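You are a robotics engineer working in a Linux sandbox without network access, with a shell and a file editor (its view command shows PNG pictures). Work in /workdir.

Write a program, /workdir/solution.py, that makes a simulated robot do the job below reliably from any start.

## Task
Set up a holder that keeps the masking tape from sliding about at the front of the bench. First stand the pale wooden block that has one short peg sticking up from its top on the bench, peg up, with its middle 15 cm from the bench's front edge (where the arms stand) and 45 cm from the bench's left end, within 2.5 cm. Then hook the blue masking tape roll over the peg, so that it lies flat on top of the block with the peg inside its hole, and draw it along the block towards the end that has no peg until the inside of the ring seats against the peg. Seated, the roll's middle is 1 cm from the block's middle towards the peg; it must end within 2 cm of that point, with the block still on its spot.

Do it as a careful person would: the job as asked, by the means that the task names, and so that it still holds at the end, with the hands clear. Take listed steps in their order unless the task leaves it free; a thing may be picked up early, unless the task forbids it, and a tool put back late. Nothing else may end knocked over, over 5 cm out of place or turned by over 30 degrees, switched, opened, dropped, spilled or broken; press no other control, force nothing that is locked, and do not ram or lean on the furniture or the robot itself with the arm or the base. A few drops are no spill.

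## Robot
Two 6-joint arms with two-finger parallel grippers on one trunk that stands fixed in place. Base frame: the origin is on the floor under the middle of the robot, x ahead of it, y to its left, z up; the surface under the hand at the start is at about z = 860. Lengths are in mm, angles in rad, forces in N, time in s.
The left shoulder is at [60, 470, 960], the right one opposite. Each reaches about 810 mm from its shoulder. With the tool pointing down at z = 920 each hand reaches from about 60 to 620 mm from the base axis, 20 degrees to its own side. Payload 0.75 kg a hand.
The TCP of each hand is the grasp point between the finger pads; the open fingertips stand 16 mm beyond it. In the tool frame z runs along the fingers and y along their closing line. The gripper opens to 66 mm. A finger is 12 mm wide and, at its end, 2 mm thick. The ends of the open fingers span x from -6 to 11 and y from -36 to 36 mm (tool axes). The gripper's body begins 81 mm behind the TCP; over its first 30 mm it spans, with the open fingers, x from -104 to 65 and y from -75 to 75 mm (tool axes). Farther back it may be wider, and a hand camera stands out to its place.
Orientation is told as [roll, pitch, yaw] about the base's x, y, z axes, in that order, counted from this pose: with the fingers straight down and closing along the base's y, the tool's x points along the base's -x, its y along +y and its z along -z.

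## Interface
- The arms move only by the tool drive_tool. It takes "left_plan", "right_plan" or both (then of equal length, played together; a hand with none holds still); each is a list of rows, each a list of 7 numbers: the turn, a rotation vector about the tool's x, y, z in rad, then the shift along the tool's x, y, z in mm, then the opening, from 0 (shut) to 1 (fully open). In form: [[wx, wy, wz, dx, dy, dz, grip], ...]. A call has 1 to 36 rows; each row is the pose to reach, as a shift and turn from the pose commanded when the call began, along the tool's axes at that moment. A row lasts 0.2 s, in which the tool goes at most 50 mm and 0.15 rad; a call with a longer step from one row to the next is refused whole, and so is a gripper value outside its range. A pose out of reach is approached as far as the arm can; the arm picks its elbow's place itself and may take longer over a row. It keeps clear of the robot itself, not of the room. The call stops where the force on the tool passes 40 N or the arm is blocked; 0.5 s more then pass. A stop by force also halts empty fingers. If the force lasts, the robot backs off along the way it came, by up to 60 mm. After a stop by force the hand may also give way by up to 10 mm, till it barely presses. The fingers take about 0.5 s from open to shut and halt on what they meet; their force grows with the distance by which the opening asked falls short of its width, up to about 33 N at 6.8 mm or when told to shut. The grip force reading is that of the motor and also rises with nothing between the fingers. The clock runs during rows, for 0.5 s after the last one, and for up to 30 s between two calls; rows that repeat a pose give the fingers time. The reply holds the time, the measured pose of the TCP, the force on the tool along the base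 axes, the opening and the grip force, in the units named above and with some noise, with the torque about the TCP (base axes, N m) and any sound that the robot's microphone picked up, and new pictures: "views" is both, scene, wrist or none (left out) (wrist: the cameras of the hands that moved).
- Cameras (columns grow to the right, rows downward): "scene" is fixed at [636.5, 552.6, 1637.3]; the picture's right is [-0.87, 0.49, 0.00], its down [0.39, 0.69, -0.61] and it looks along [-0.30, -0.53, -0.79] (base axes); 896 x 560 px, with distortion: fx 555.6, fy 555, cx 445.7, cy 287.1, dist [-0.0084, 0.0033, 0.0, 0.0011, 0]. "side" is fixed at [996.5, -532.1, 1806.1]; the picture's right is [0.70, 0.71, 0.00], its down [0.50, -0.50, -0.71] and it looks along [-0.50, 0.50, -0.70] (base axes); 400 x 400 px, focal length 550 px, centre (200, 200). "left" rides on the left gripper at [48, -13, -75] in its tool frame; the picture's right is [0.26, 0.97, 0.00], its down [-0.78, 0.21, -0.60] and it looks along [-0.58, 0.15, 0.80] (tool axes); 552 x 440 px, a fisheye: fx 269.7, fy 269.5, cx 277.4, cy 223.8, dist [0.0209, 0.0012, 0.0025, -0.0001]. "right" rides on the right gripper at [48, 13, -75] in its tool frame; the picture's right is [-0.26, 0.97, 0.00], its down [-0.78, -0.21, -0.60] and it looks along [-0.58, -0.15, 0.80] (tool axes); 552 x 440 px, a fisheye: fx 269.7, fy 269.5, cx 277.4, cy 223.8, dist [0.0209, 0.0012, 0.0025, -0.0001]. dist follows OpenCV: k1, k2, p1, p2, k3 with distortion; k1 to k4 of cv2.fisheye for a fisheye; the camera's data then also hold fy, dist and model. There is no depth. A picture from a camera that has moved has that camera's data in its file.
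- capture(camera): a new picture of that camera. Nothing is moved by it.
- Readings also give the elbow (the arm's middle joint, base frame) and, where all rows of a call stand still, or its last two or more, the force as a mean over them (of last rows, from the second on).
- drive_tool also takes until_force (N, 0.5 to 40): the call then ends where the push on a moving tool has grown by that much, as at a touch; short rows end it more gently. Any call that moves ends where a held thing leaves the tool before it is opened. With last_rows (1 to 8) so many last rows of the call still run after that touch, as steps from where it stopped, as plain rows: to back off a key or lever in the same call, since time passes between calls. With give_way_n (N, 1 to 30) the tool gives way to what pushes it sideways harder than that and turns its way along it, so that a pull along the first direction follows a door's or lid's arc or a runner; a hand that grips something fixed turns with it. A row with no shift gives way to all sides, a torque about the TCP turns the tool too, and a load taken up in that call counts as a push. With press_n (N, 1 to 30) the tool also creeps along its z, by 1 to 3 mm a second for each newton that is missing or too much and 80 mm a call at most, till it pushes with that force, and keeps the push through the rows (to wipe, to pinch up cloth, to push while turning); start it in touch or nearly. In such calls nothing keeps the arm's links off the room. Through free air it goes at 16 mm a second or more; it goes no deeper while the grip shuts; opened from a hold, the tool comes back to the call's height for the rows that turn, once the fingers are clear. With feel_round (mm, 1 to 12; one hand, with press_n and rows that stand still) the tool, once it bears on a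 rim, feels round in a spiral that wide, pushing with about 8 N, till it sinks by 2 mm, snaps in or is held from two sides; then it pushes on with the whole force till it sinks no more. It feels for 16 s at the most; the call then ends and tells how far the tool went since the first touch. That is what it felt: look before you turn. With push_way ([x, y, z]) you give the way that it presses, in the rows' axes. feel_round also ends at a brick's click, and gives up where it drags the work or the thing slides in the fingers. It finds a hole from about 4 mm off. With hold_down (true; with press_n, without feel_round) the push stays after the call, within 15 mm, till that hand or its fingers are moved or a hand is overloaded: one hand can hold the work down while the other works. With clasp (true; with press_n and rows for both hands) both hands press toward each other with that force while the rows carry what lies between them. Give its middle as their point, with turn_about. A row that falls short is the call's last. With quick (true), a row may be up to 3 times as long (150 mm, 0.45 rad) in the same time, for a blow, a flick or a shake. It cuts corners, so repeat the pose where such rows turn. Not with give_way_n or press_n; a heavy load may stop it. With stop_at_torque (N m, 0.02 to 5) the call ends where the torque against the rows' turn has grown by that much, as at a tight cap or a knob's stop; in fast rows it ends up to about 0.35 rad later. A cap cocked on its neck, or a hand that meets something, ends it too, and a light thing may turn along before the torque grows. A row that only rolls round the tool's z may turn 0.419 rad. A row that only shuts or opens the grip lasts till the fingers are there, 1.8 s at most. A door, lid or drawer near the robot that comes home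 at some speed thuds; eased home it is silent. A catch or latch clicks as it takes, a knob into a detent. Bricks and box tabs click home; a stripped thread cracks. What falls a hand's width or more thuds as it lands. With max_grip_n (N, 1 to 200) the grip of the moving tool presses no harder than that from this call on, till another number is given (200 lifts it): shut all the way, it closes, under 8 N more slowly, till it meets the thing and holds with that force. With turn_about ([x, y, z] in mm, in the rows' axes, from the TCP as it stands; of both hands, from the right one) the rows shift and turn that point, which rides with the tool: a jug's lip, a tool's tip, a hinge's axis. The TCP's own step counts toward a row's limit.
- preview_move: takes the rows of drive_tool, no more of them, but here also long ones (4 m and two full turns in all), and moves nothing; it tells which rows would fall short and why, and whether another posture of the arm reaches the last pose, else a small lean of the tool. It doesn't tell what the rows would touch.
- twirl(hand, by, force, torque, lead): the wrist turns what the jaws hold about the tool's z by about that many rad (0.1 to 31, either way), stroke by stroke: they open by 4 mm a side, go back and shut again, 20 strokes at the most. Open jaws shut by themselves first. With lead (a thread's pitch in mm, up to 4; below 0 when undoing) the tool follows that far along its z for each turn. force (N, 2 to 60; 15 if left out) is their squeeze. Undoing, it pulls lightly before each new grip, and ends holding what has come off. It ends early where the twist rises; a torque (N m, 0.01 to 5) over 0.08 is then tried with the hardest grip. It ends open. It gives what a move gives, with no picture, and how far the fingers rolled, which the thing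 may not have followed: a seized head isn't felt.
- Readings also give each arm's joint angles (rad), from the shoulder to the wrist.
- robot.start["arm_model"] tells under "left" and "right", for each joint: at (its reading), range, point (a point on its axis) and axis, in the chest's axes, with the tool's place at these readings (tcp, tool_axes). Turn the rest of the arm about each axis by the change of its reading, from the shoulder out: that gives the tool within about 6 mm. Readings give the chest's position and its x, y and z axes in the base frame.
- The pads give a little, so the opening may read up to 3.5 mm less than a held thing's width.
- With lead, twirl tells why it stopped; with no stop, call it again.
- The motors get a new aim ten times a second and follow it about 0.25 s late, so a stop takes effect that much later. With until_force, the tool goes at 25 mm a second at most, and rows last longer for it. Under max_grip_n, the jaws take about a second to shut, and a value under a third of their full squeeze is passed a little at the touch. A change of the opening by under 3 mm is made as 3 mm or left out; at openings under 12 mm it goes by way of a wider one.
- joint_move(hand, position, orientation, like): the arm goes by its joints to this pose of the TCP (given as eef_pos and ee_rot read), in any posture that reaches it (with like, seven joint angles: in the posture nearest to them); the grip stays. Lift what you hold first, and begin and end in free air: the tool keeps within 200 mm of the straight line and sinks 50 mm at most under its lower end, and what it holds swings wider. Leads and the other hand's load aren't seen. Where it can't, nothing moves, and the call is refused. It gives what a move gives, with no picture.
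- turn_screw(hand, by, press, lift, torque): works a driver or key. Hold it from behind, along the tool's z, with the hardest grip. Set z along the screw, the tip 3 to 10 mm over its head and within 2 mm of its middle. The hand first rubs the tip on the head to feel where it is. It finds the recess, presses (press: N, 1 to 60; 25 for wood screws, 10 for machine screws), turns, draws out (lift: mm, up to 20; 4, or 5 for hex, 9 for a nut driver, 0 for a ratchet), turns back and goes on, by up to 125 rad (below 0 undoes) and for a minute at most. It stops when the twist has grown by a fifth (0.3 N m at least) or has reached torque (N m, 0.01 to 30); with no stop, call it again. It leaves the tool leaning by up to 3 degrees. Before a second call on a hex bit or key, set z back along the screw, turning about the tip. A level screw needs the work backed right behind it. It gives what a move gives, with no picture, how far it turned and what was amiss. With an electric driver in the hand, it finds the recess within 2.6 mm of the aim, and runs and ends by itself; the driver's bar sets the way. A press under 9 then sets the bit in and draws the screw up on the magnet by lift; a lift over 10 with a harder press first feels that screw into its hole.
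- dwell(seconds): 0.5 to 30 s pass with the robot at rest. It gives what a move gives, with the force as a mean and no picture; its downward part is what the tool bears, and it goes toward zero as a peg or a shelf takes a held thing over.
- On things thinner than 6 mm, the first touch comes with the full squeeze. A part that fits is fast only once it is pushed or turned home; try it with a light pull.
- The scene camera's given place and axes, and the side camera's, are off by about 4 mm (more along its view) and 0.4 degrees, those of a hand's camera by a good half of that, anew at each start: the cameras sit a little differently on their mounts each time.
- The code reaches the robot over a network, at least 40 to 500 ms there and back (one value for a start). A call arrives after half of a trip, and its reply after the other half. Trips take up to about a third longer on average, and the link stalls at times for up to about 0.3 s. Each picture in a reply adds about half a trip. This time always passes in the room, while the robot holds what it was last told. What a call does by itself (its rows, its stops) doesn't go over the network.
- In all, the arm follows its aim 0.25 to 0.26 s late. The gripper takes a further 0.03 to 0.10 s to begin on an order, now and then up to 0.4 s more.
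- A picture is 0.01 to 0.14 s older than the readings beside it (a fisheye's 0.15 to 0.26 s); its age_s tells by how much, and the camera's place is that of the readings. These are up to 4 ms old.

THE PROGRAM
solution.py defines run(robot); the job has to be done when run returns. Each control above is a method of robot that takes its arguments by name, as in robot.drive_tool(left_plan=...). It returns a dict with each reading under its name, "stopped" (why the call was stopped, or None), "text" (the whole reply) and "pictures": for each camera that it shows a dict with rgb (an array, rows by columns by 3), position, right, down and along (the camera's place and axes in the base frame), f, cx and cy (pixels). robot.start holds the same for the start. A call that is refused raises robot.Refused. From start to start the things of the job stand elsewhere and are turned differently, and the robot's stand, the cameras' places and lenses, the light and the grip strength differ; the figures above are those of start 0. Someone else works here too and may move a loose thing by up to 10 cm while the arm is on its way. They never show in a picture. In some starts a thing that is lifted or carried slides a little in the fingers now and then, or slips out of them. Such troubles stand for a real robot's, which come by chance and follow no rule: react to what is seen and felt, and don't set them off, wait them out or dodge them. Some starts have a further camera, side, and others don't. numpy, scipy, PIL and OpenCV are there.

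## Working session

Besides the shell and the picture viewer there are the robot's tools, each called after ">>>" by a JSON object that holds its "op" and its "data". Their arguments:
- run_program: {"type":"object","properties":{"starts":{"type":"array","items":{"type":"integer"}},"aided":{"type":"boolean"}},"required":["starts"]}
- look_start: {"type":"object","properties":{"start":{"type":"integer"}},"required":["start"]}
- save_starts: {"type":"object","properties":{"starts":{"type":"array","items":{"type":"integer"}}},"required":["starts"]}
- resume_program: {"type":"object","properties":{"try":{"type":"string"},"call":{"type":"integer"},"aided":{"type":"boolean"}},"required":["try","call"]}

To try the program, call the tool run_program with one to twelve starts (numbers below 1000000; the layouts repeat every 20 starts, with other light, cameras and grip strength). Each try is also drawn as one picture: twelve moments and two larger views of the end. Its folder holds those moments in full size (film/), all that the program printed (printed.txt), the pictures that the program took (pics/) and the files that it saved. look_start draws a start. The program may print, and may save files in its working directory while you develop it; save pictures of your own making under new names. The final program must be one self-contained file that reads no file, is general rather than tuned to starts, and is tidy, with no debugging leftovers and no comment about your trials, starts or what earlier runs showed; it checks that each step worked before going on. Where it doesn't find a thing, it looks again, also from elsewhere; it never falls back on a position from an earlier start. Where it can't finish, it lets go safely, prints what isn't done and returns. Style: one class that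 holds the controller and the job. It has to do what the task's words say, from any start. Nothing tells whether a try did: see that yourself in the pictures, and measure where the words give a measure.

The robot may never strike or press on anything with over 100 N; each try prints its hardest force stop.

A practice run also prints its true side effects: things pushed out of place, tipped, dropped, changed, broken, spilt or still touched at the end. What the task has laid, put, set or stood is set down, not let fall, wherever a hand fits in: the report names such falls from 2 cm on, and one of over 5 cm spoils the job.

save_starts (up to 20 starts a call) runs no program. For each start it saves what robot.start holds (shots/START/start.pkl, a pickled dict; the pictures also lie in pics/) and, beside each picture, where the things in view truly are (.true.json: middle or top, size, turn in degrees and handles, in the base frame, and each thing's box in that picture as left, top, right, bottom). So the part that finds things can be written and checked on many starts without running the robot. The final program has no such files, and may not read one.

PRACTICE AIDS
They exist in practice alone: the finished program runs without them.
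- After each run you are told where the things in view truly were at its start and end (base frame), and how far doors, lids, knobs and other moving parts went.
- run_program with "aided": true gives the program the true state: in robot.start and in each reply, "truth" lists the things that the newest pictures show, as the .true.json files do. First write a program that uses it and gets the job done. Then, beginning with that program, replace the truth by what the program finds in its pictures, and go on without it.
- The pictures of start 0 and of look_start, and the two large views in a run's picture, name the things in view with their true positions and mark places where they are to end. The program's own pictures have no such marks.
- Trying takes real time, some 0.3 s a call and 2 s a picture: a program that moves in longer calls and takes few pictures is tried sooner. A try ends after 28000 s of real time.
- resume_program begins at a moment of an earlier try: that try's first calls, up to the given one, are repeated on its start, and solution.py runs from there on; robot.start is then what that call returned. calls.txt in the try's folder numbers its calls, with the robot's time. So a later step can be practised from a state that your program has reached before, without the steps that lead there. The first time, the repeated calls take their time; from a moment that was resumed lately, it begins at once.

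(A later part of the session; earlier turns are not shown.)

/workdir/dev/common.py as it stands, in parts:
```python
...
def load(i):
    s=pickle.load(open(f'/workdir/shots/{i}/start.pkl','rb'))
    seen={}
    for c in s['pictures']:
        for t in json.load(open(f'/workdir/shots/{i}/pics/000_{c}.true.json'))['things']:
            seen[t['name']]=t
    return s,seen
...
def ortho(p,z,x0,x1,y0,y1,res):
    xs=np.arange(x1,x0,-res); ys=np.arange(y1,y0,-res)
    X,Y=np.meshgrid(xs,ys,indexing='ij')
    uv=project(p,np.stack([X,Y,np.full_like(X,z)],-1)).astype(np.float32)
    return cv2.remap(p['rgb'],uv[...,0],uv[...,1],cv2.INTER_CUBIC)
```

```bash
cd /workdir && ls runs runs/002_start0; head -70 runs/002_start0/printed.txt | cut -c1-220; head -5 runs/002_start0/calls.txt | cut -c1-200; python3 -c "
import pickle,cv2,numpy as np
L=pickle.load(open('runs/002_start0/log.pkl','rb'))
ims=[]
for tag,r in L:
    for c,p in (r.get('pictures') or {}).items():
        if c in('left','right') and tag[0] in 'BT':
            im=p['rgb'][:,:,::-1].copy(); cv2.putText(im,tag,(10,25),0,.7,(0,0,255),2); ims.append(cv2.resize(im,None,fx=.8,fy=.8,interpolation=cv2.INTER_AREA))
    if r.get('truth'): print(tag,[t['centre'] for t in r['truth'] if t['name']=='dowelled rail'])
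while len(ims)%4: ims.append(ims[0]*0)
cv2.imwrite('/tmp/a.png',np.vstack([np.hstack(ims[k:k+4]) for k in range(0,len(ims),4)]))
"
```

```text
runs:
002_start0

runs/002_start0:
calls.txt
film
film.png
log.pkl
pics
printed.txt
solution.py
dict_keys(['stopped', 'text', 'time_s', 'left_eef_pos', 'left_ee_rot', 'left_wrist_force', 'left_ft_torque', 'left_finger_gap', 'left_finger_force', 'left_joint angles', 'left_elbow', 'right_eef_pos', 'right_ee_rot', 'ri
B90_0_130a right t 3.4 err [-2.3  0.9  2.7] [ 0.4 -0.  -0.3] F [-22.9, -18.7, -11.2] gap 66.0 0.0 None
B90_0_130b right t 4.2 err [0.6 0.5 0. ] [0.1 0.  0.4] F [-23.5, -19.0, -12.0] gap 66.0 0.1 None
B90_0_130 right t 5.2 err [0.8 0.4 0. ] [0.1 0.  0.2] F [-2.5, -1.1, 1.9] gap 66.0 0.1 None
B90_0_70a right t 6.5 err [ 1.2 -0.7 -7.9] [-0.9  0.7 -0.2] F [16.2, 13.7, 5.3] gap 66.0 0.1 None
B90_0_70b right t 7.5 err [ 0.7 -1.2 -8.2] [-0.7  0.5 -0.2] F [22.5, 19.6, 3.5] gap 66.0 0.0 None
B90_0_70 right t 8.5 err [ 0.5 -0.7 -0.7] [ 0.  -0.1  0. ] F [20.4, 15.1, 1.2] gap 66.0 0.1 None
B90_20_130a right t 9.8 err [-0.2  0.6  3. ] [0.1 0.1 0.3] F [20.1, 11.5, 6.2] gap 66.0 0.0 None
B90_20_130b right t 10.6 err [-1.3 -0.1  0.2] [0.5 0.4 0.2] F [20.1, 12.6, 4.6] gap 66.0 0.1 None
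B90_20_130 right t 11.6 err [ 0.5 -1.8 -0.7] [-0.  -0.1 -0.4] F [15.3, 7.1, 1.7] gap 66.0 0.1 None
B90_20_90a right t 12.7 err [ 0.7 -0.6 19.7] [ 1. -2. -0.] F [5.0, 1.0, 7.2] gap 66.0 0.1 None
B90_20_90b right t 13.6 err [-0.2  0.9  0.6] [-0.  -0.2 -0. ] F [4.1, 1.5, 7.6] gap 66.0 0.1 None
B90_20_90 right t 14.6 err [-1.2  0.8 -2.3] [-0.1 -0.   0. ] F [0.0, 0.1, 5.0] gap 66.0 0.0 None
B90_20_55a right t 15.7 err [ 1.6 -1.6  1.1] [-0.   0.1 -0.2] F [4.5, 1.6, 6.7] gap 66.0 0.0 None
B90_20_55b right t 16.4 err [-0.1 -0.3 -0.3] [-0.   0.1  0.2] F [4.6, 1.5, 6.8] gap 66.0 0.0 None
B90_20_55 right t 17.4 err [-0.3 -0.3 -0.7] [-0.   0.2  0.2] F [4.4, 1.3, 5.7] gap 66.0 0.0 None
B90_30_60a right t 18.6 err [ -2.2   4.9 -13.9] [-0.6  1.   0.4] F [16.8, 10.3, 1.7] gap 66.0 0.0 None
B90_30_60b right t 19.4 err [ 0.7 -0.8 -3.6] [ 0.   0.2 -0.5] F [16.0, 9.7, -1.9] gap 66.0 0.1 None
B90_30_60 right t 20.4 err [ 0.  -2.1 -0.9] [-0.1  0.  -0.2] F [13.4, 7.1, -4.4] gap 66.0 0.0 None
B-90_0_120a right t 26.5 err [-3.6 -0.5 13.8] [ 0.5 -1.1  0.8] F [-21.2, -18.2, -10.9] gap 66.0 0.1 None
B-90_0_120b right t 27.3 err [0.3 0.  0.3] [-0.1  0.2 -0.3] F [-22.8, -19.1, -10.9] gap 66.0 0.1 None
B-90_0_120 right t 28.3 err [0.7 0.2 0.3] [ 0.   0.2 -0.3] F [-8.5, -6.0, -0.9] gap 66.0 0.1 None
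B-90_0_60a right t 29.6 err [ 2.   0.6 -3.5] [-0.3  0.  -0. ] F [13.1, 10.6, 5.5] gap 66.0 0.0 None
B-90_0_60b right t 30.4 err [ 0.3 -1.  -8. ] [-0.6  0.4 -0. ] F [18.4, 14.5, 3.7] gap 66.0 0.2 None
B-90_0_60 right t 31.4 err [-1.   0.3 -5.9] [-0.1  0.6 -0. ] F [17.4, 14.3, 0.6] gap 66.0 0.0 None
time_s: 31.4
left_eef_pos: [317.7, 157.0, 1051.5]
left_ee_rot: [0.009, 0.007, -0.002]
left_wrist_force: [-1.7, 0.9, 0.0]
left_ft_torque: [0.0, -0.04, 0.02]
left_finger_gap: 66.0
left_finger_force: 0.1
left_joint angles: [0.881, 0.164, 0.0, 1.389, 0.0, 1.6, 0.88]
left_elbow: [129.0, 386.7, 1246.0]
right_eef_pos: [455.0, -131.7, 939.1]
right_ee_rot: [-0.01, -0.002, -1.571]
right_wrist_force: [17.4, 14.3, 0.6]
right_ft_torque: [-0.12, 0.02, 0.02]
right_finger_gap: 66.0
right_finger_force: 0.0
right_joint angles: [0.705, 0.623, 0.0, 1.047, 0.007, 1.478, 2.276]
right_elbow: [229.9, -325.0, 1169.0]
right joints allow a turn about the tool's z of: [0.698, -5.236]
chest position: [0.1, -0.1, 960.2]
chest axes: [[1.0, 0.0, 0.0], [0.0, 1.0, 0.0], [0.0, 0.0, 1.0]]
dict_keys(['stopped', 'text', 'time_s', 'left_eef_pos', 'left_ee_rot', 'left_wrist_force', 'left_ft_torque', 'left_finger_gap', 'left_finger_force', 'left_joint angles', 'left_elbow', 'right_eef_pos', 'right_ee_rot', 'ri
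parka right t 35.0 err [ 0.3 -0.4  5.7] [ 1.2 -1.4  0.1] F [10.6, 6.8, 6.8] gap 66.0 0.1 None
parkb right t 35.8 err [-2.4 -2.8  5.7] [ 0.5 -0.7  0.1] F [2.9, 0.1, 4.3] gap 66.0 0.0 None
park right t 36.8 err [-2.6 -1.1  1.8] [ 0.2 -0.  -0.2] F [0.3, 0.5, 6.2] gap 66.0 0.1 None
T0_0_130a left t 39.7 err [-0.9  0.1  0.4] [-0.3  0.2  0.2] F [-26.1, 5.7, -10.0] gap 66.0 0.0 None
T0_0_130b left t 40.5 err [ 0.6  0.1 -0.1] [-0.3  0.2 -0.2] F [-18.2, 4.6, -5.7] gap 66.0 0.0 None
T0_0_130 left t 41.5 err [ 0.9  0.4 -0.2] [-0.2  0.1 -0.2] F [2.3, -0.3, 5.1] gap 66.0 0.0 None
T0_0_60a left t 42.8 err [ 0.9  0.9 -8.9] [0.2 0.7 0.2] F [18.8, -3.1, 3.1] gap 66.0 0.0 None
T0_0_60b left t 43.6 err [ -0.1  -0.6 -10.1] [0.4 0.8 0.1] F [12.0, -1.5, -4.0] gap 66.0 0.0 None
T0_0_60 left t 44.6 err [-0.9 -0.7 -1. ] [0.2 0.1 0.1] F [6.5, -1.4, -5.6] gap 66.0 0.1 None
T0_20_130a left t 46.0 err [0.6 1.5 7.8] [-0.4 -0.6 -0. ] F [17.3, -3.8, 4.3] gap 66.0 0.1 None
T0_20_130b left t 46.7 err [-1.1  0.5  6. ] [-0.2 -0.6  0. ] F [11.5, -2.5, 3.7] gap 66.0 0.0 None
T0_20_130 left t 47.8 err [-1.5  0.7  4.4] [-0.1 -0.7 -0. ] F [6.6, -0.4, 3.8] gap 66.0 0.1 None
T0_20_60a left t 49.1 err [-1.  -3.6  6. ] [-0.2 -0.7 -0.3] F [3.3, -0.8, 6.8] gap 66.0 0.1 None
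T0_20_60b left t 49.9 err [ 0.1  0.7 -2. ] [-0.   0.   0.2] F [-2.8, -0.8, 4.7] gap 66.0 0.0 None
T0_20_60 left t 50.9 err [ 0.1  0.7 -2.3] [-0.   0.   0.2] F [-5.5, 1.7, 1.8] gap 66.0 0.1 None
T-90_0_110a left t 54.4 err [-0.4  2.1 -1.4] [0.1 0.4 0.2] F [-20.6, 6.6, -6.9] gap 66.0 0.1 None
T-90_0_110b left t 55.2 err [0.2 0.2 0.1] [ 0.4  0.2 -0.1] F [-21.3, 8.4, -7.1] gap 66.0 0.2 None
T-90_0_110 left t 56.2 err [ 1.5 -0.5 -0.9] [ 0.1 -0.1 -0.2] F [11.1, -2.6, 7.2] gap 66.0 0.1 None
T-90_20_60a left t 57.5 err [ -0.9  -2.8 -12.3] [ 0.5  1.8 -0.4] F [20.7, -4.1, 0.1] gap 66.0 0.0 None
T-90_20_60b left t 58.3 err [ 0.   0.9 -1.1] [-0.6 -0.1  0.1] F [19.9, -3.2, -0.4] gap 66.0 0.1 None
T-90_20_60 left t 59.3 err [-0.4  2.  -1.4] [ 0.1 -0.1  0.3] F [8.8, -0.5, -4.8] gap 66.0 0.1 None
dict_keys(['stopped', 'text', 'taken', 'truth', 'pictures']) taken
left hand would fall short: row 1 (row 1: the arm is stretched; short by 148.0 mm and 0.0 rad; no clear posture reaches the last pose from here)
1 3.4 s drive_tool
2 4.2 s drive_tool
3 5.2 s drive_tool
4 6.5 s drive_tool
5 7.5 s drive_tool
start [[456.0, -132.0, 880.0]]
B90_0_130a [[456.0, -132.0, 880.0]]
B90_0_130b [[456.0, -132.0, 880.0]]
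B90_0_130 [[456.0, -132.0, 880.0]]
B90_0_70a [[486.0, -112.0, 880.0]]
B90_0_70b [[501.0, -102.0, 880.0]]
B90_0_70 [[501.0, -102.0, 880.0]]
B90_20_130a [[501.0, -102.0, 880.0]]
B90_20_130b [[501.0, -102.0, 880.0]]
B90_20_130 [[501.0, -102.0, 880.0]]
B90_20_90a [[501.0, -102.0, 880.0]]
B90_20_90b [[501.0, -102.0, 880.0]]
B90_20_90 [[501.0, -102.0, 880.0]]
B90_20_55a [[501.0, -102.0, 880.0]]
B90_20_55b [[501.0, -102.0, 880.0]]
B90_20_55 [[501.0, -102.0, 880.0]]
B90_30_60a [[500.0, -103.0, 880.0]]
B90_30_60b [[500.0, -103.0, 880.0]]
B90_30_60 [[500.0, -103.0, 880.0]]
B-90_0_120a [[500.0, -103.0, 880.0]]
B-90_0_120b [[500.0, -103.0, 880.0]]
B-90_0_120 [[500.0, -103.0, 880.0]]
B-90_0_60a [[500.0, -103.0, 880.0]]
B-90_0_60b [[500.0, -103.0, 880.0]]
B-90_0_60 [[500.0, -103.0, 880.0]]
parka [[500.0, -103.0, 880.0]]
parkb [[500.0, -103.0, 880.0]]
park [[500.0, -103.0, 880.0]]
T0_0_130a [[500.0, -103.0, 880.0]]
T0_0_130b [[500.0, -103.0, 880.0]]
T0_0_130 [[500.0, -103.0, 880.0]]
T0_0_60a [[500.0, -103.0, 880.0]]
T0_0_60b [[500.0, -103.0, 880.0]]
T0_0_60 [[500.0, -103.0, 880.0]]
T0_20_130a [[500.0, -103.0, 880.0]]
T0_20_130b [[500.0, -103.0, 880.0]]
T0_20_130 [[500.0, -103.0, 880.0]]
T0_20_60a [[500.0, -103.0, 880.0]]
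T0_20_60b [[500.0, -103.0, 880.0]]
T0_20_60 [[500.0, -103.0, 880.0]]
T-90_0_110a [[500.0, -103.0, 880.0]]
T-90_0_110b [[500.0, -103.0, 880.0]]
T-90_0_110 [[500.0, -103.0, 880.0]]
T-90_20_60a [[500.0, -103.0, 880.0]]
T-90_20_60b [[500.0, -103.0, 880.0]]
T-90_20_60 [[500.0, -103.0, 880.0]]
```

View /tmp/a.png

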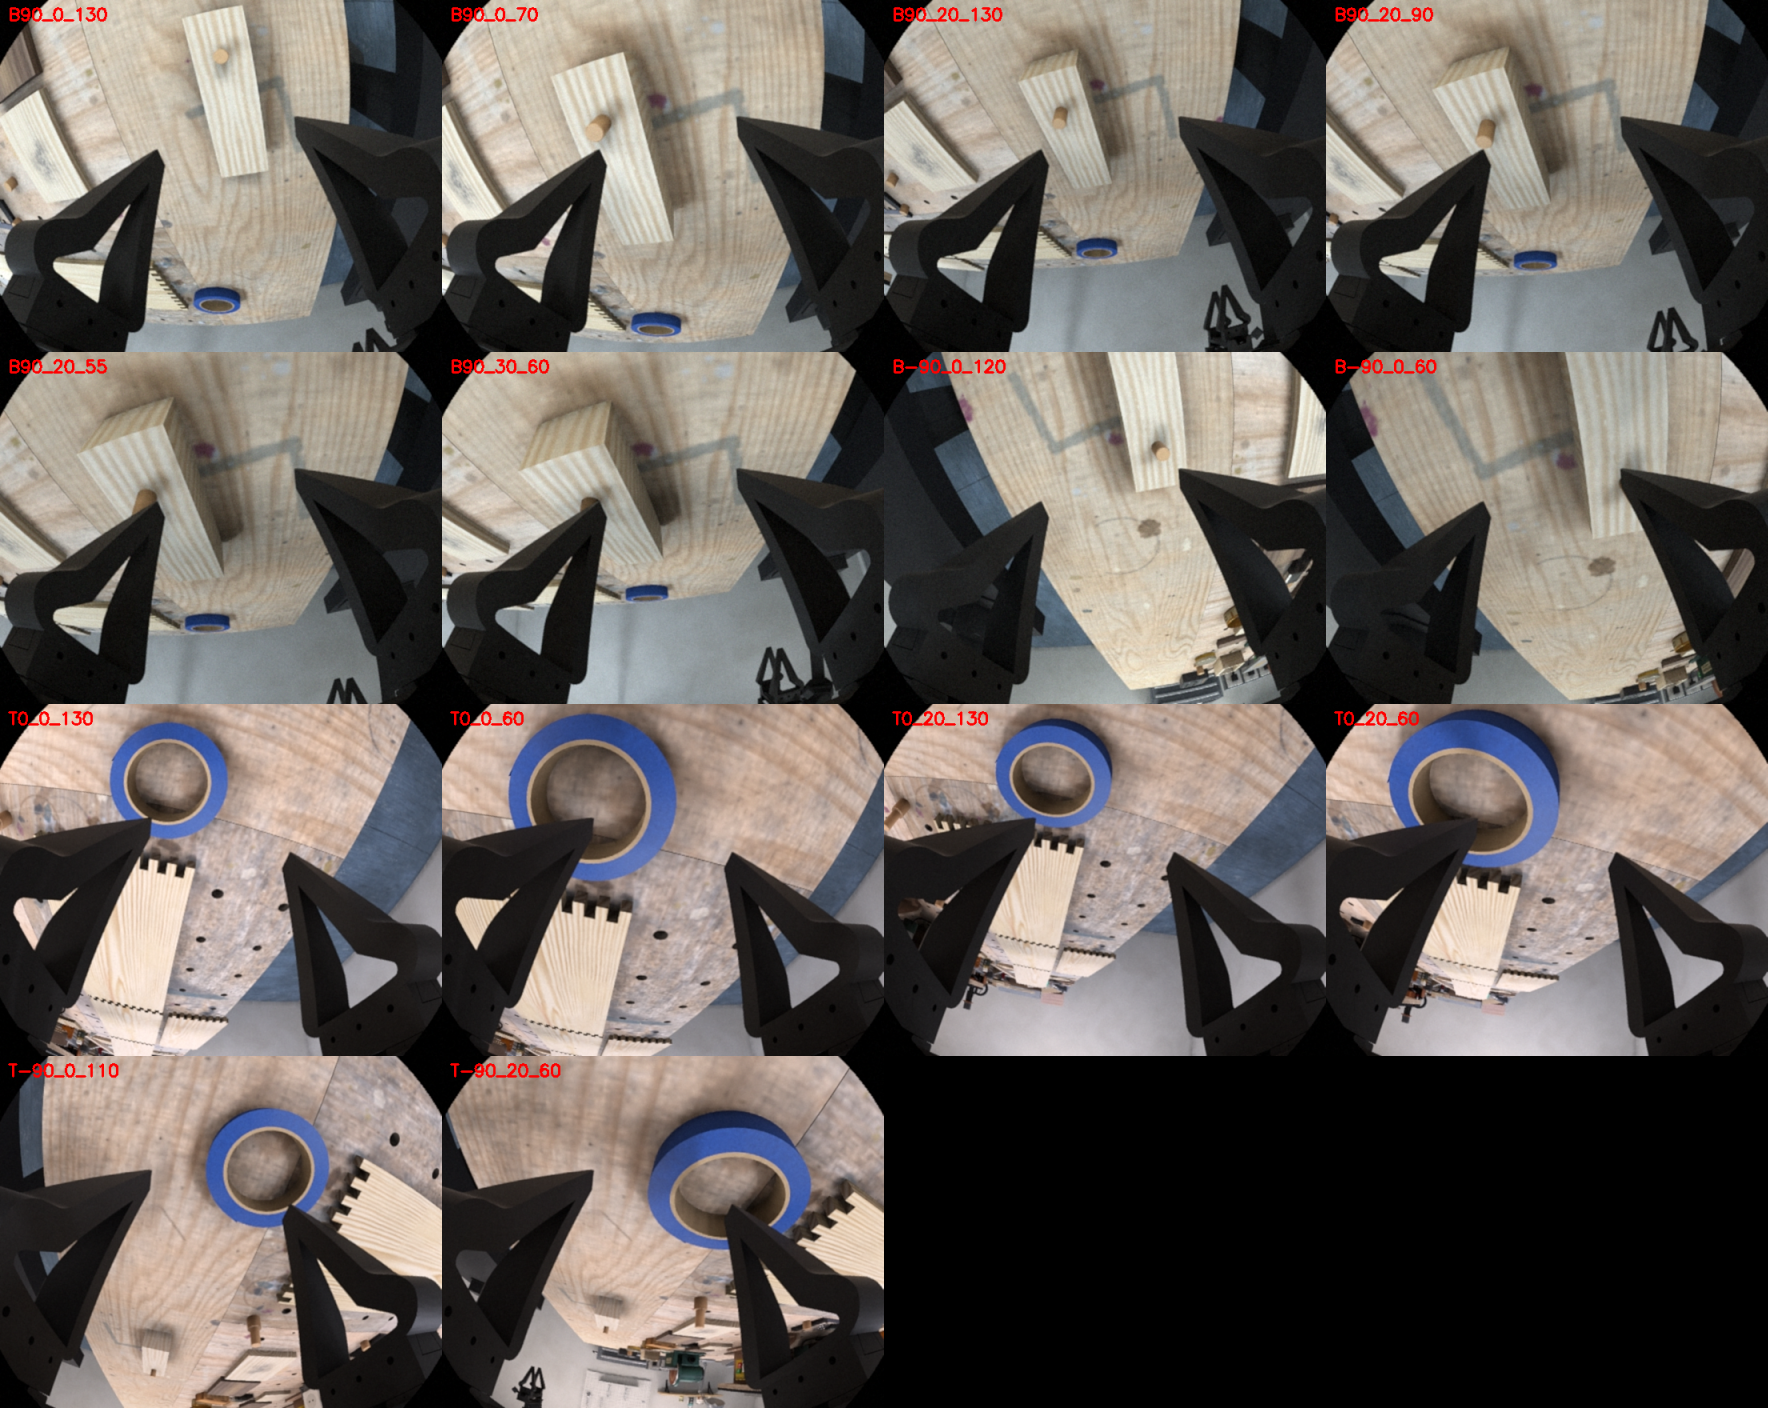

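```bash
cd /workdir && python3 -c "
import sys; sys.path.insert(0,'dev')
from common import *
L=pickle.load(open('runs/002_start0/log.pkl','rb'))
P=[(dict(L)['B90_0_70']['pictures']['right'],[501,-102]),(dict(L)['B-90_0_120']['pictures']['right'],[501,-102])]
for i,c in [(10,'scene'),(18,'scene'),(19,'scene'),(16,'side'),(3,'right')]:
    s,t=load(i); P.append((s['pictures'][c],t['dowelled rail']['centre']))
rows=[]
for p,c in P:
    im=ortho(p,900.,c[0]-80,c[0]+80,c[1]-150,c[1]+150,1.)
    f=np.log(cv2.GaussianBlur(im.astype(np.float32),(0,0),1)+4)
    Lm=f.mean(2); rg=f[...,0]-f[...,1]; gb=f[...,1]-f[...,2]
    def g(a,s): return np.repeat(np.clip(128+(a-np.median(a))/s*128,0,255)[...,None],3,2).astype(np.uint8)
    rows.append(np.hstack([im,g(Lm,.4),g(rg,.12),g(gb,.2),g(rg-.6*gb,.06)]))
cv2.imwrite('/tmp/a.png',np.vstack(rows)[:,:,::-1])
"
```

```text
(no output)
```

View /tmp/a.png

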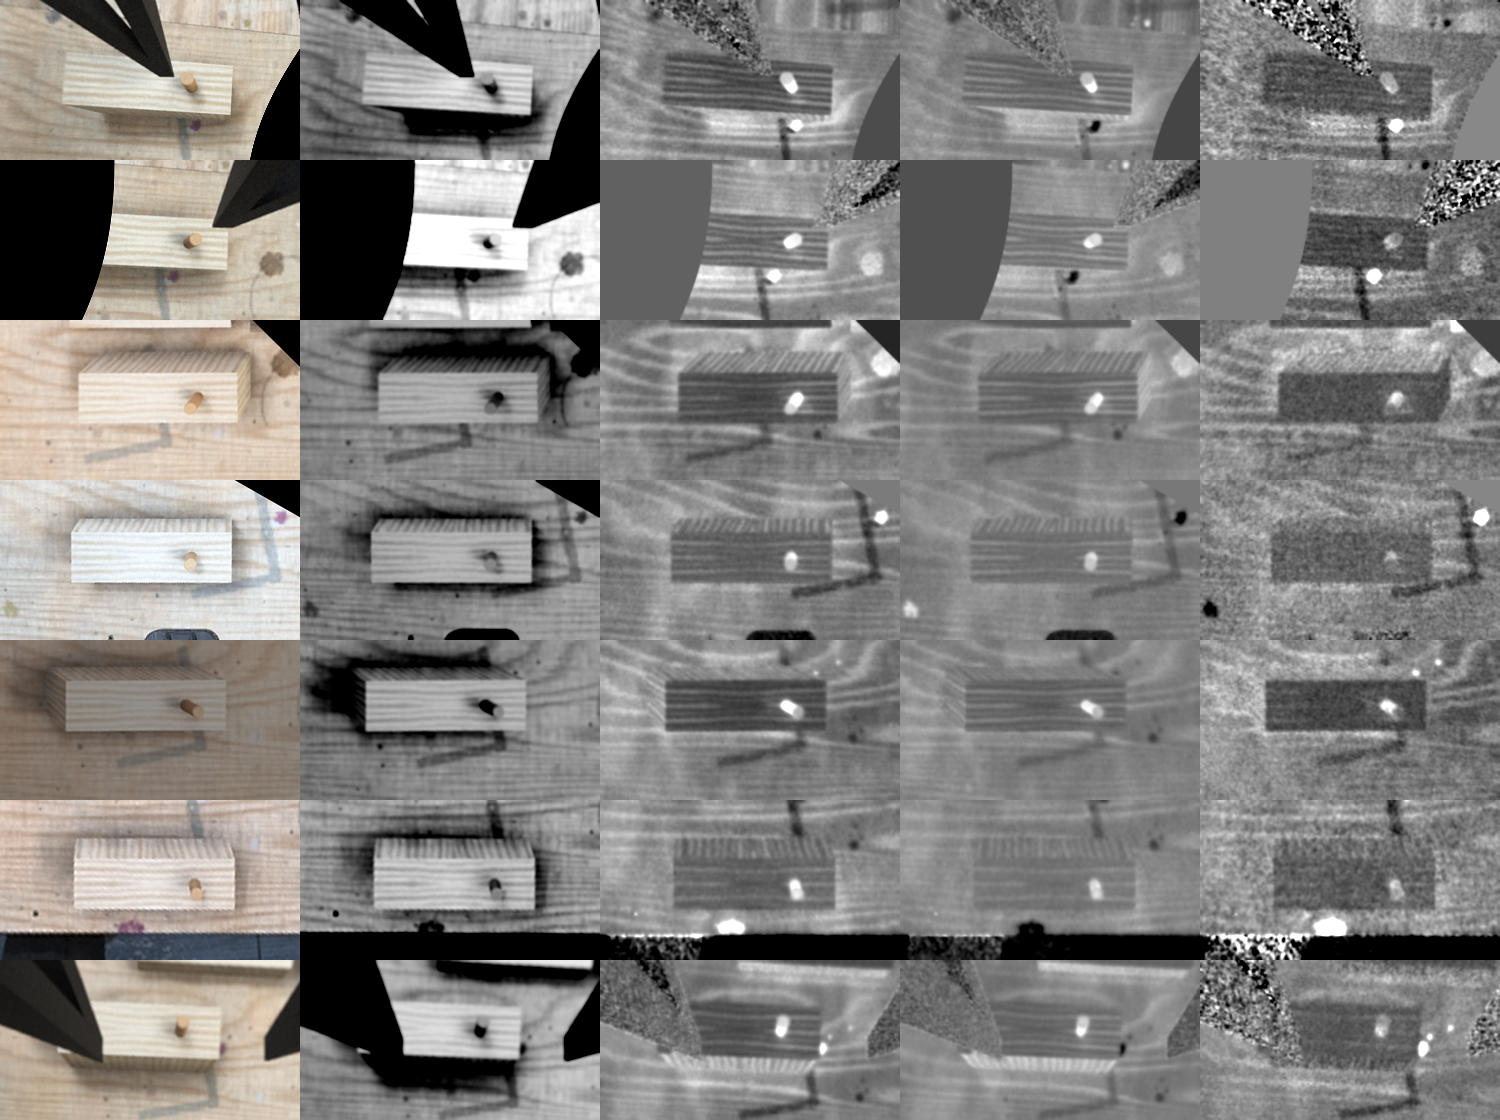

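```bash
cd /workdir && cat > dev/lag.py <<'EOF'
import pickle,numpy as np,sys
from scipy.spatial.transform import Rotation as Rot
from scipy.optimize import least_squares
np.set_printoptions(precision=1,suppress=True,linewidth=200)
DOWN=np.diag([-1.,1.,-1.])
def tool(yaw,tilt=0.):
    return Rot.from_euler('z',yaw).as_matrix()@Rot.from_euler('y',-tilt).as_matrix()@DOWN
L=pickle.load(open('runs/002_start0/log.pkl','rb'))
am=L[0][1]['arm_model']
def fk(h,q):
    m=am[h]; p=np.array(m['tcp']); R=np.array(m['tool_axes']).T
    for j in range(6,-1,-1):
        Q=Rot.from_rotvec(np.array(m['axis'][j])*(q[j]-m['at'][j])).as_matrix(); c=np.array(m['point'][j])
        p=c+Q@(p-c); R=Q@R
    return p+[0,0,960],R
def ik(h,p,R,q0):
    def f(q):
        a,B=fk(h,q); return np.r_[a-p,200*Rot.from_matrix(B@R.T).as_rotvec(),q[2]]
    return least_squares(f,q0).x
def pose(r,h): return np.array(r[h+'_eef_pos']),Rot.from_euler('xyz',r[h+'_ee_rot']).as_matrix()@DOWN
cmd={h:pose(L[0][1],h) for h in('left','right')}
b=np.array([456,-132,880.]); t=np.array([570,314,872.])
for (t0,r0),(tag,r) in zip(L,L[1:]):
    s=tag.rstrip('ab')
    if s[0]=='p': h='right';p=np.array([300,-350,1080.]);R=tool(0)
    else:
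        yaw,tilt,back=map(float,s[1:].split('_')); R=tool(np.radians(yaw),np.radians(tilt))
        h='right' if s[0]=='B' else 'left'
        p=(b+[0,0,5] if h=='right' else t+([0,47,8] if yaw==0 else [-47,0,8]))-R[:,2]*back
    p0,R0=pose(r0,h); pc,Rc=cmd[h]
    cmd[h]=(pc+Rc@R0.T@(p-p0),Rc@R0.T@R)
    q=np.array(r[h+'_joint angles']); qc=ik(h,*cmd[h],q); qm=ik(h,*pose(r,h),q)
    k=[0,1,3,4,5,6]
    print(f'{tag:14s}','cmd-meas',cmd[h][0]-pose(r,h)[0],'mrad',np.round((qc-qm)[k]*1e3),'dq',np.round((q-r0[h+'_joint angles'])[k]*1e3), 'fkerr',np.round(np.linalg.norm(fk(h,q)[0]-pose(r,h)[0]),1))
EOF
python3 dev/lag.py
```

```text
B90_0_130a     cmd-meas [ 2.3 -0.9 -2.7] mrad [-2. 10. -8. -5.  3. -8.] dq [ -204.   284.  -357.     3.    54. -1768.] fkerr 0.4
B90_0_130b     cmd-meas [ 1.7 -1.4 -2.7] mrad [-2.  7. -2. -7.  2. -0.] dq [ -4.  14. -16.  -1.   7. -16.] fkerr 0.5
B90_0_130      cmd-meas [ 0.9 -1.8 -2.7] mrad [-1.  3.  4. -8.  0.  4.] dq [ 0.  2. -2.  0.  0.  4.] fkerr 0.5
B90_0_70a      cmd-meas [-0.3 -1.8  5.2] mrad [ -0. -18.  14.  -5.  -8.   2.] dq [   0.    2.  222.   -7. -205.    5.] fkerr 0.3
B90_0_70b      cmd-meas [-1.1 -0.6 13.4] mrad [  1. -32.  10.  -1.  -4.  -1.] dq [  0.  -7.  16.   0. -12.   2.] fkerr 0.9
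B90_0_70       cmd-meas [-1.8 -0.  14.1] mrad [  2. -30.   5.   0.   1.  -0.] dq [  0. -16.   1.   3.  -2.  -4.] fkerr 0.4
B90_20_130a    cmd-meas [-2.4 -1.4 10.3] mrad [ -1. -30.  14.   3.  -9.   0.] dq [-188. -267.  290.  316. -185. -246.] fkerr 0.2
B90_20_130b    cmd-meas [-1.1 -1.2 10.1] mrad [  3. -27.   9. -10. -10.   8.] dq [ -2.  -4.  17.   9. -14.  -3.] fkerr 0.6
B90_20_130     cmd-meas [-1.6  0.6 10.8] mrad [  6. -23.   0.  -9.  -3.   6.] dq [  0.  -1.   2. -12.  -5.   7.] fkerr 0.6
B90_20_90a     cmd-meas [-1.3  1.4 -8.8] mrad [ 6. 13.  7. -6. -6.  6.] dq [ 28.  10.  46.   1. -97.  -7.] fkerr 0.4
B90_20_90b     cmd-meas [-1.4  0.3 -9.5] mrad [ 3. 14.  7. -3. -4.  2.] dq [ 3. 37.  5.  4. -6.  1.] fkerr 0.6
B90_20_90      cmd-meas [-0.2 -0.5 -7.2] mrad [-0. 14. -0. -2.  3.  1.] dq [ 0.  1.  9.  2. -3. -3.] fkerr 0.8
B90_20_55a     cmd-meas [-2.2  0.8 -8.4] mrad [ 4. 13.  6. -2. -4.  0.] dq [ 14.  48.  22.   7. -74.  -7.] fkerr 0.2
B90_20_55b     cmd-meas [-2.1  1.  -8.1] mrad [ 5. 12.  6. -3. -6.  4.] dq [ 4.  1.  4.  1. -3. -2.] fkerr 0.2
B90_20_55      cmd-meas [-1.8  1.3 -7.5] mrad [  7.  10.   7.  -6. -10.   9.] dq [0. 0. 0. 2. 0. 0.] fkerr 0.5
B90_30_60a     cmd-meas [ 0.4 -3.6  6.5] mrad [ -4. -21.  11.  -6.  -4.   6.] dq [ -68.  -24.  134.  218. -112. -209.] fkerr 0.4
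B90_30_60b     cmd-meas [-0.5 -2.8 10.1] mrad [ -2. -26.   5. -10.   4.   5.] dq [-14. -25.   7.   4.   0.   2.] fkerr 0.6
B90_30_60      cmd-meas [-0.6 -0.7 10.9] mrad [  1. -23.  -2. -10.   8.   7.] dq [-2. -8.  2. -4.  6. -2.] fkerr 0.3
B-90_0_120a    cmd-meas [ 1.8 -0.3 -2.8] mrad [ -1.  11. -10.  -4.   5.   9.] dq [ 232.  211. -717. -551.  673. 3604.] fkerr 0.4
B-90_0_120b    cmd-meas [ 1.4 -0.5 -3.1] mrad [-0.  6.  1. -6. -4.  5.] dq [ -5.  33. -14.   7.   4.  12.] fkerr 0.8
B-90_0_120     cmd-meas [ 0.7 -0.7 -3.4] mrad [  1.  -2.  14.  -8. -13.   1.] dq [ 0.  2. -2.  0.  0.  0.] fkerr 0.9
B-90_0_60a     cmd-meas [-0.9 -1.6  0.1] mrad [  1. -11.  18.  -5. -11.   1.] dq [  -2.    3.  209.   -5. -210.   -5.] fkerr 0.9
B-90_0_60b     cmd-meas [-1.2 -0.6  8.1] mrad [  1. -23.  13.  -1.  -6.   1.] dq [ 0.  0. 14.  0. -7.  0.] fkerr 0.7
B-90_0_60      cmd-meas [-0.3 -1.  14. ] mrad [  1. -31.   6.  -6.  -1.   2.] dq [ 0. -5.  0. 10.  0.  0.] fkerr 0.7
parka          cmd-meas [-3.8 -2.2  2.2] mrad [  4. -10.   1.  -7.  15.   6.] dq [ -249.  -941.   768.     0.   135. -1822.] fkerr 0.4
parkb          cmd-meas [-1.4  0.5 -3.5] mrad [ 12.  10.   3. -10.   8.  15.] dq [ 0.  0.  2. -4. 15.  0.] fkerr 0.4
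park           cmd-meas [ 1.2  1.5 -5.4] mrad [ 13.  20.   1. -13.   3.  14.] dq [ 7.  9.  3.  0.  0. 10.] fkerr 0.4
T0_0_130a      cmd-meas [ 0.9 -0.  -0.5] mrad [ 3.  2. -2. -8. -3. -1.] dq [-673.  463. -586.    7.  114. -669.] fkerr 0.3
T0_0_130b      cmd-meas [ 0.3 -0.1 -0.4] mrad [  5.  -5.   9. -14. -10.   4.] dq [  0.   7. -11.   0.   3.  -5.] fkerr 0.4
T0_0_130       cmd-meas [-0.6 -0.5 -0.2] mrad [  8. -10.  19. -18. -15.  11.] dq [ 0.  0.  0. -2.  0. -2.] fkerr 0.3
T0_0_60a       cmd-meas [-0.8 -0.3  8.7] mrad [  7. -23.  12. -16.  -7.  10.] dq [   1.    7.  253.   -7. -247.    7.] fkerr 0.4
T0_0_60b       cmd-meas [-0.9  0.2 18.8] mrad [  5. -41.  10. -13.  -2.   5.] dq [ 4. -4.  9. -1. -4.  4.] fkerr 0.5
T0_0_60        cmd-meas [-0.4  0.8 19.8] mrad [  2. -41.   5. -10.  -1.   0.] dq [  0. -17.   0.   0.   5.   0.] fkerr 0.3
T0_20_130a     cmd-meas [-3.3 -0.7 10.2] mrad [ 10. -29.  12. -20.  -6.  12.] dq [  49. -435.  489.  -95. -403.   80.] fkerr 0.3
T0_20_130b     cmd-meas [-1.9 -1.1  4.2] mrad [ 11. -15.  11. -21.  -8.  13.] dq [ 5. -3. 10. -5. -9.  5.] fkerr 0.6
T0_20_130      cmd-meas [-0.3 -1.7 -0.3] mrad [ 11.   0.   2. -20.  -2.  13.] dq [ 2.  0.  7. -3. -3.  5.] fkerr 0.7
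T0_20_60a      cmd-meas [ 1.   2.8 -6.1] mrad [  0.  14.  -1. -21.  -1.  11.] dq [  -7.  130.   30.   -6. -164.    6.] fkerr 0.7
T0_20_60b      cmd-meas [ 0.9  2.2 -4.1] mrad [  1.  11.  -5. -19.   5.   7.] dq [-9. 16.  2.  0. -5.  0.] fkerr 0.5
T0_20_60       cmd-meas [ 0.8  1.5 -1.8] mrad [  2.   9.  -9. -17.  11.   2.] dq [-2.  2.  0.  0.  0.  0.] fkerr 0.9
T-90_0_110a    cmd-meas [ 1.3 -1.5 -1.1] mrad [  8.  11. -14. -15.   8.  -0.] dq [   70.   141.  -452.   110.   651. -1557.] fkerr 0.5
T-90_0_110b    cmd-meas [ 1.1 -1.7 -1.3] mrad [  7.   6.  -5. -10.  -2.   0.] dq [  5.   4. -11.  -3.   5.  -2.] fkerr 0.4
T-90_0_110     cmd-meas [-0.4 -1.2 -0.4] mrad [ 6. -1.  3. -8. -3.  3.] dq [ 0.  0.  4.  2. -9.  0.] fkerr 0.5
T-90_20_60a    cmd-meas [ 0.7  2.  12.1] mrad [ -3. -33.  12.  -2. -13.  -4.] dq [-174.  -11.  275.  361. -267. -283.] fkerr 0.6
T-90_20_60b    cmd-meas [ 0.3  1.2 13.2] mrad [  3. -32.   4. -14.  -6.   6.] dq [-14. -33.  20.  16. -16. -14.] fkerr 0.4
T-90_20_60     cmd-meas [ 0.7 -0.8 14.5] mrad [  6. -29.  -5. -12.   2.   8.] dq [  3.   0.   0. -13.   0.   9.] fkerr 0.5
```

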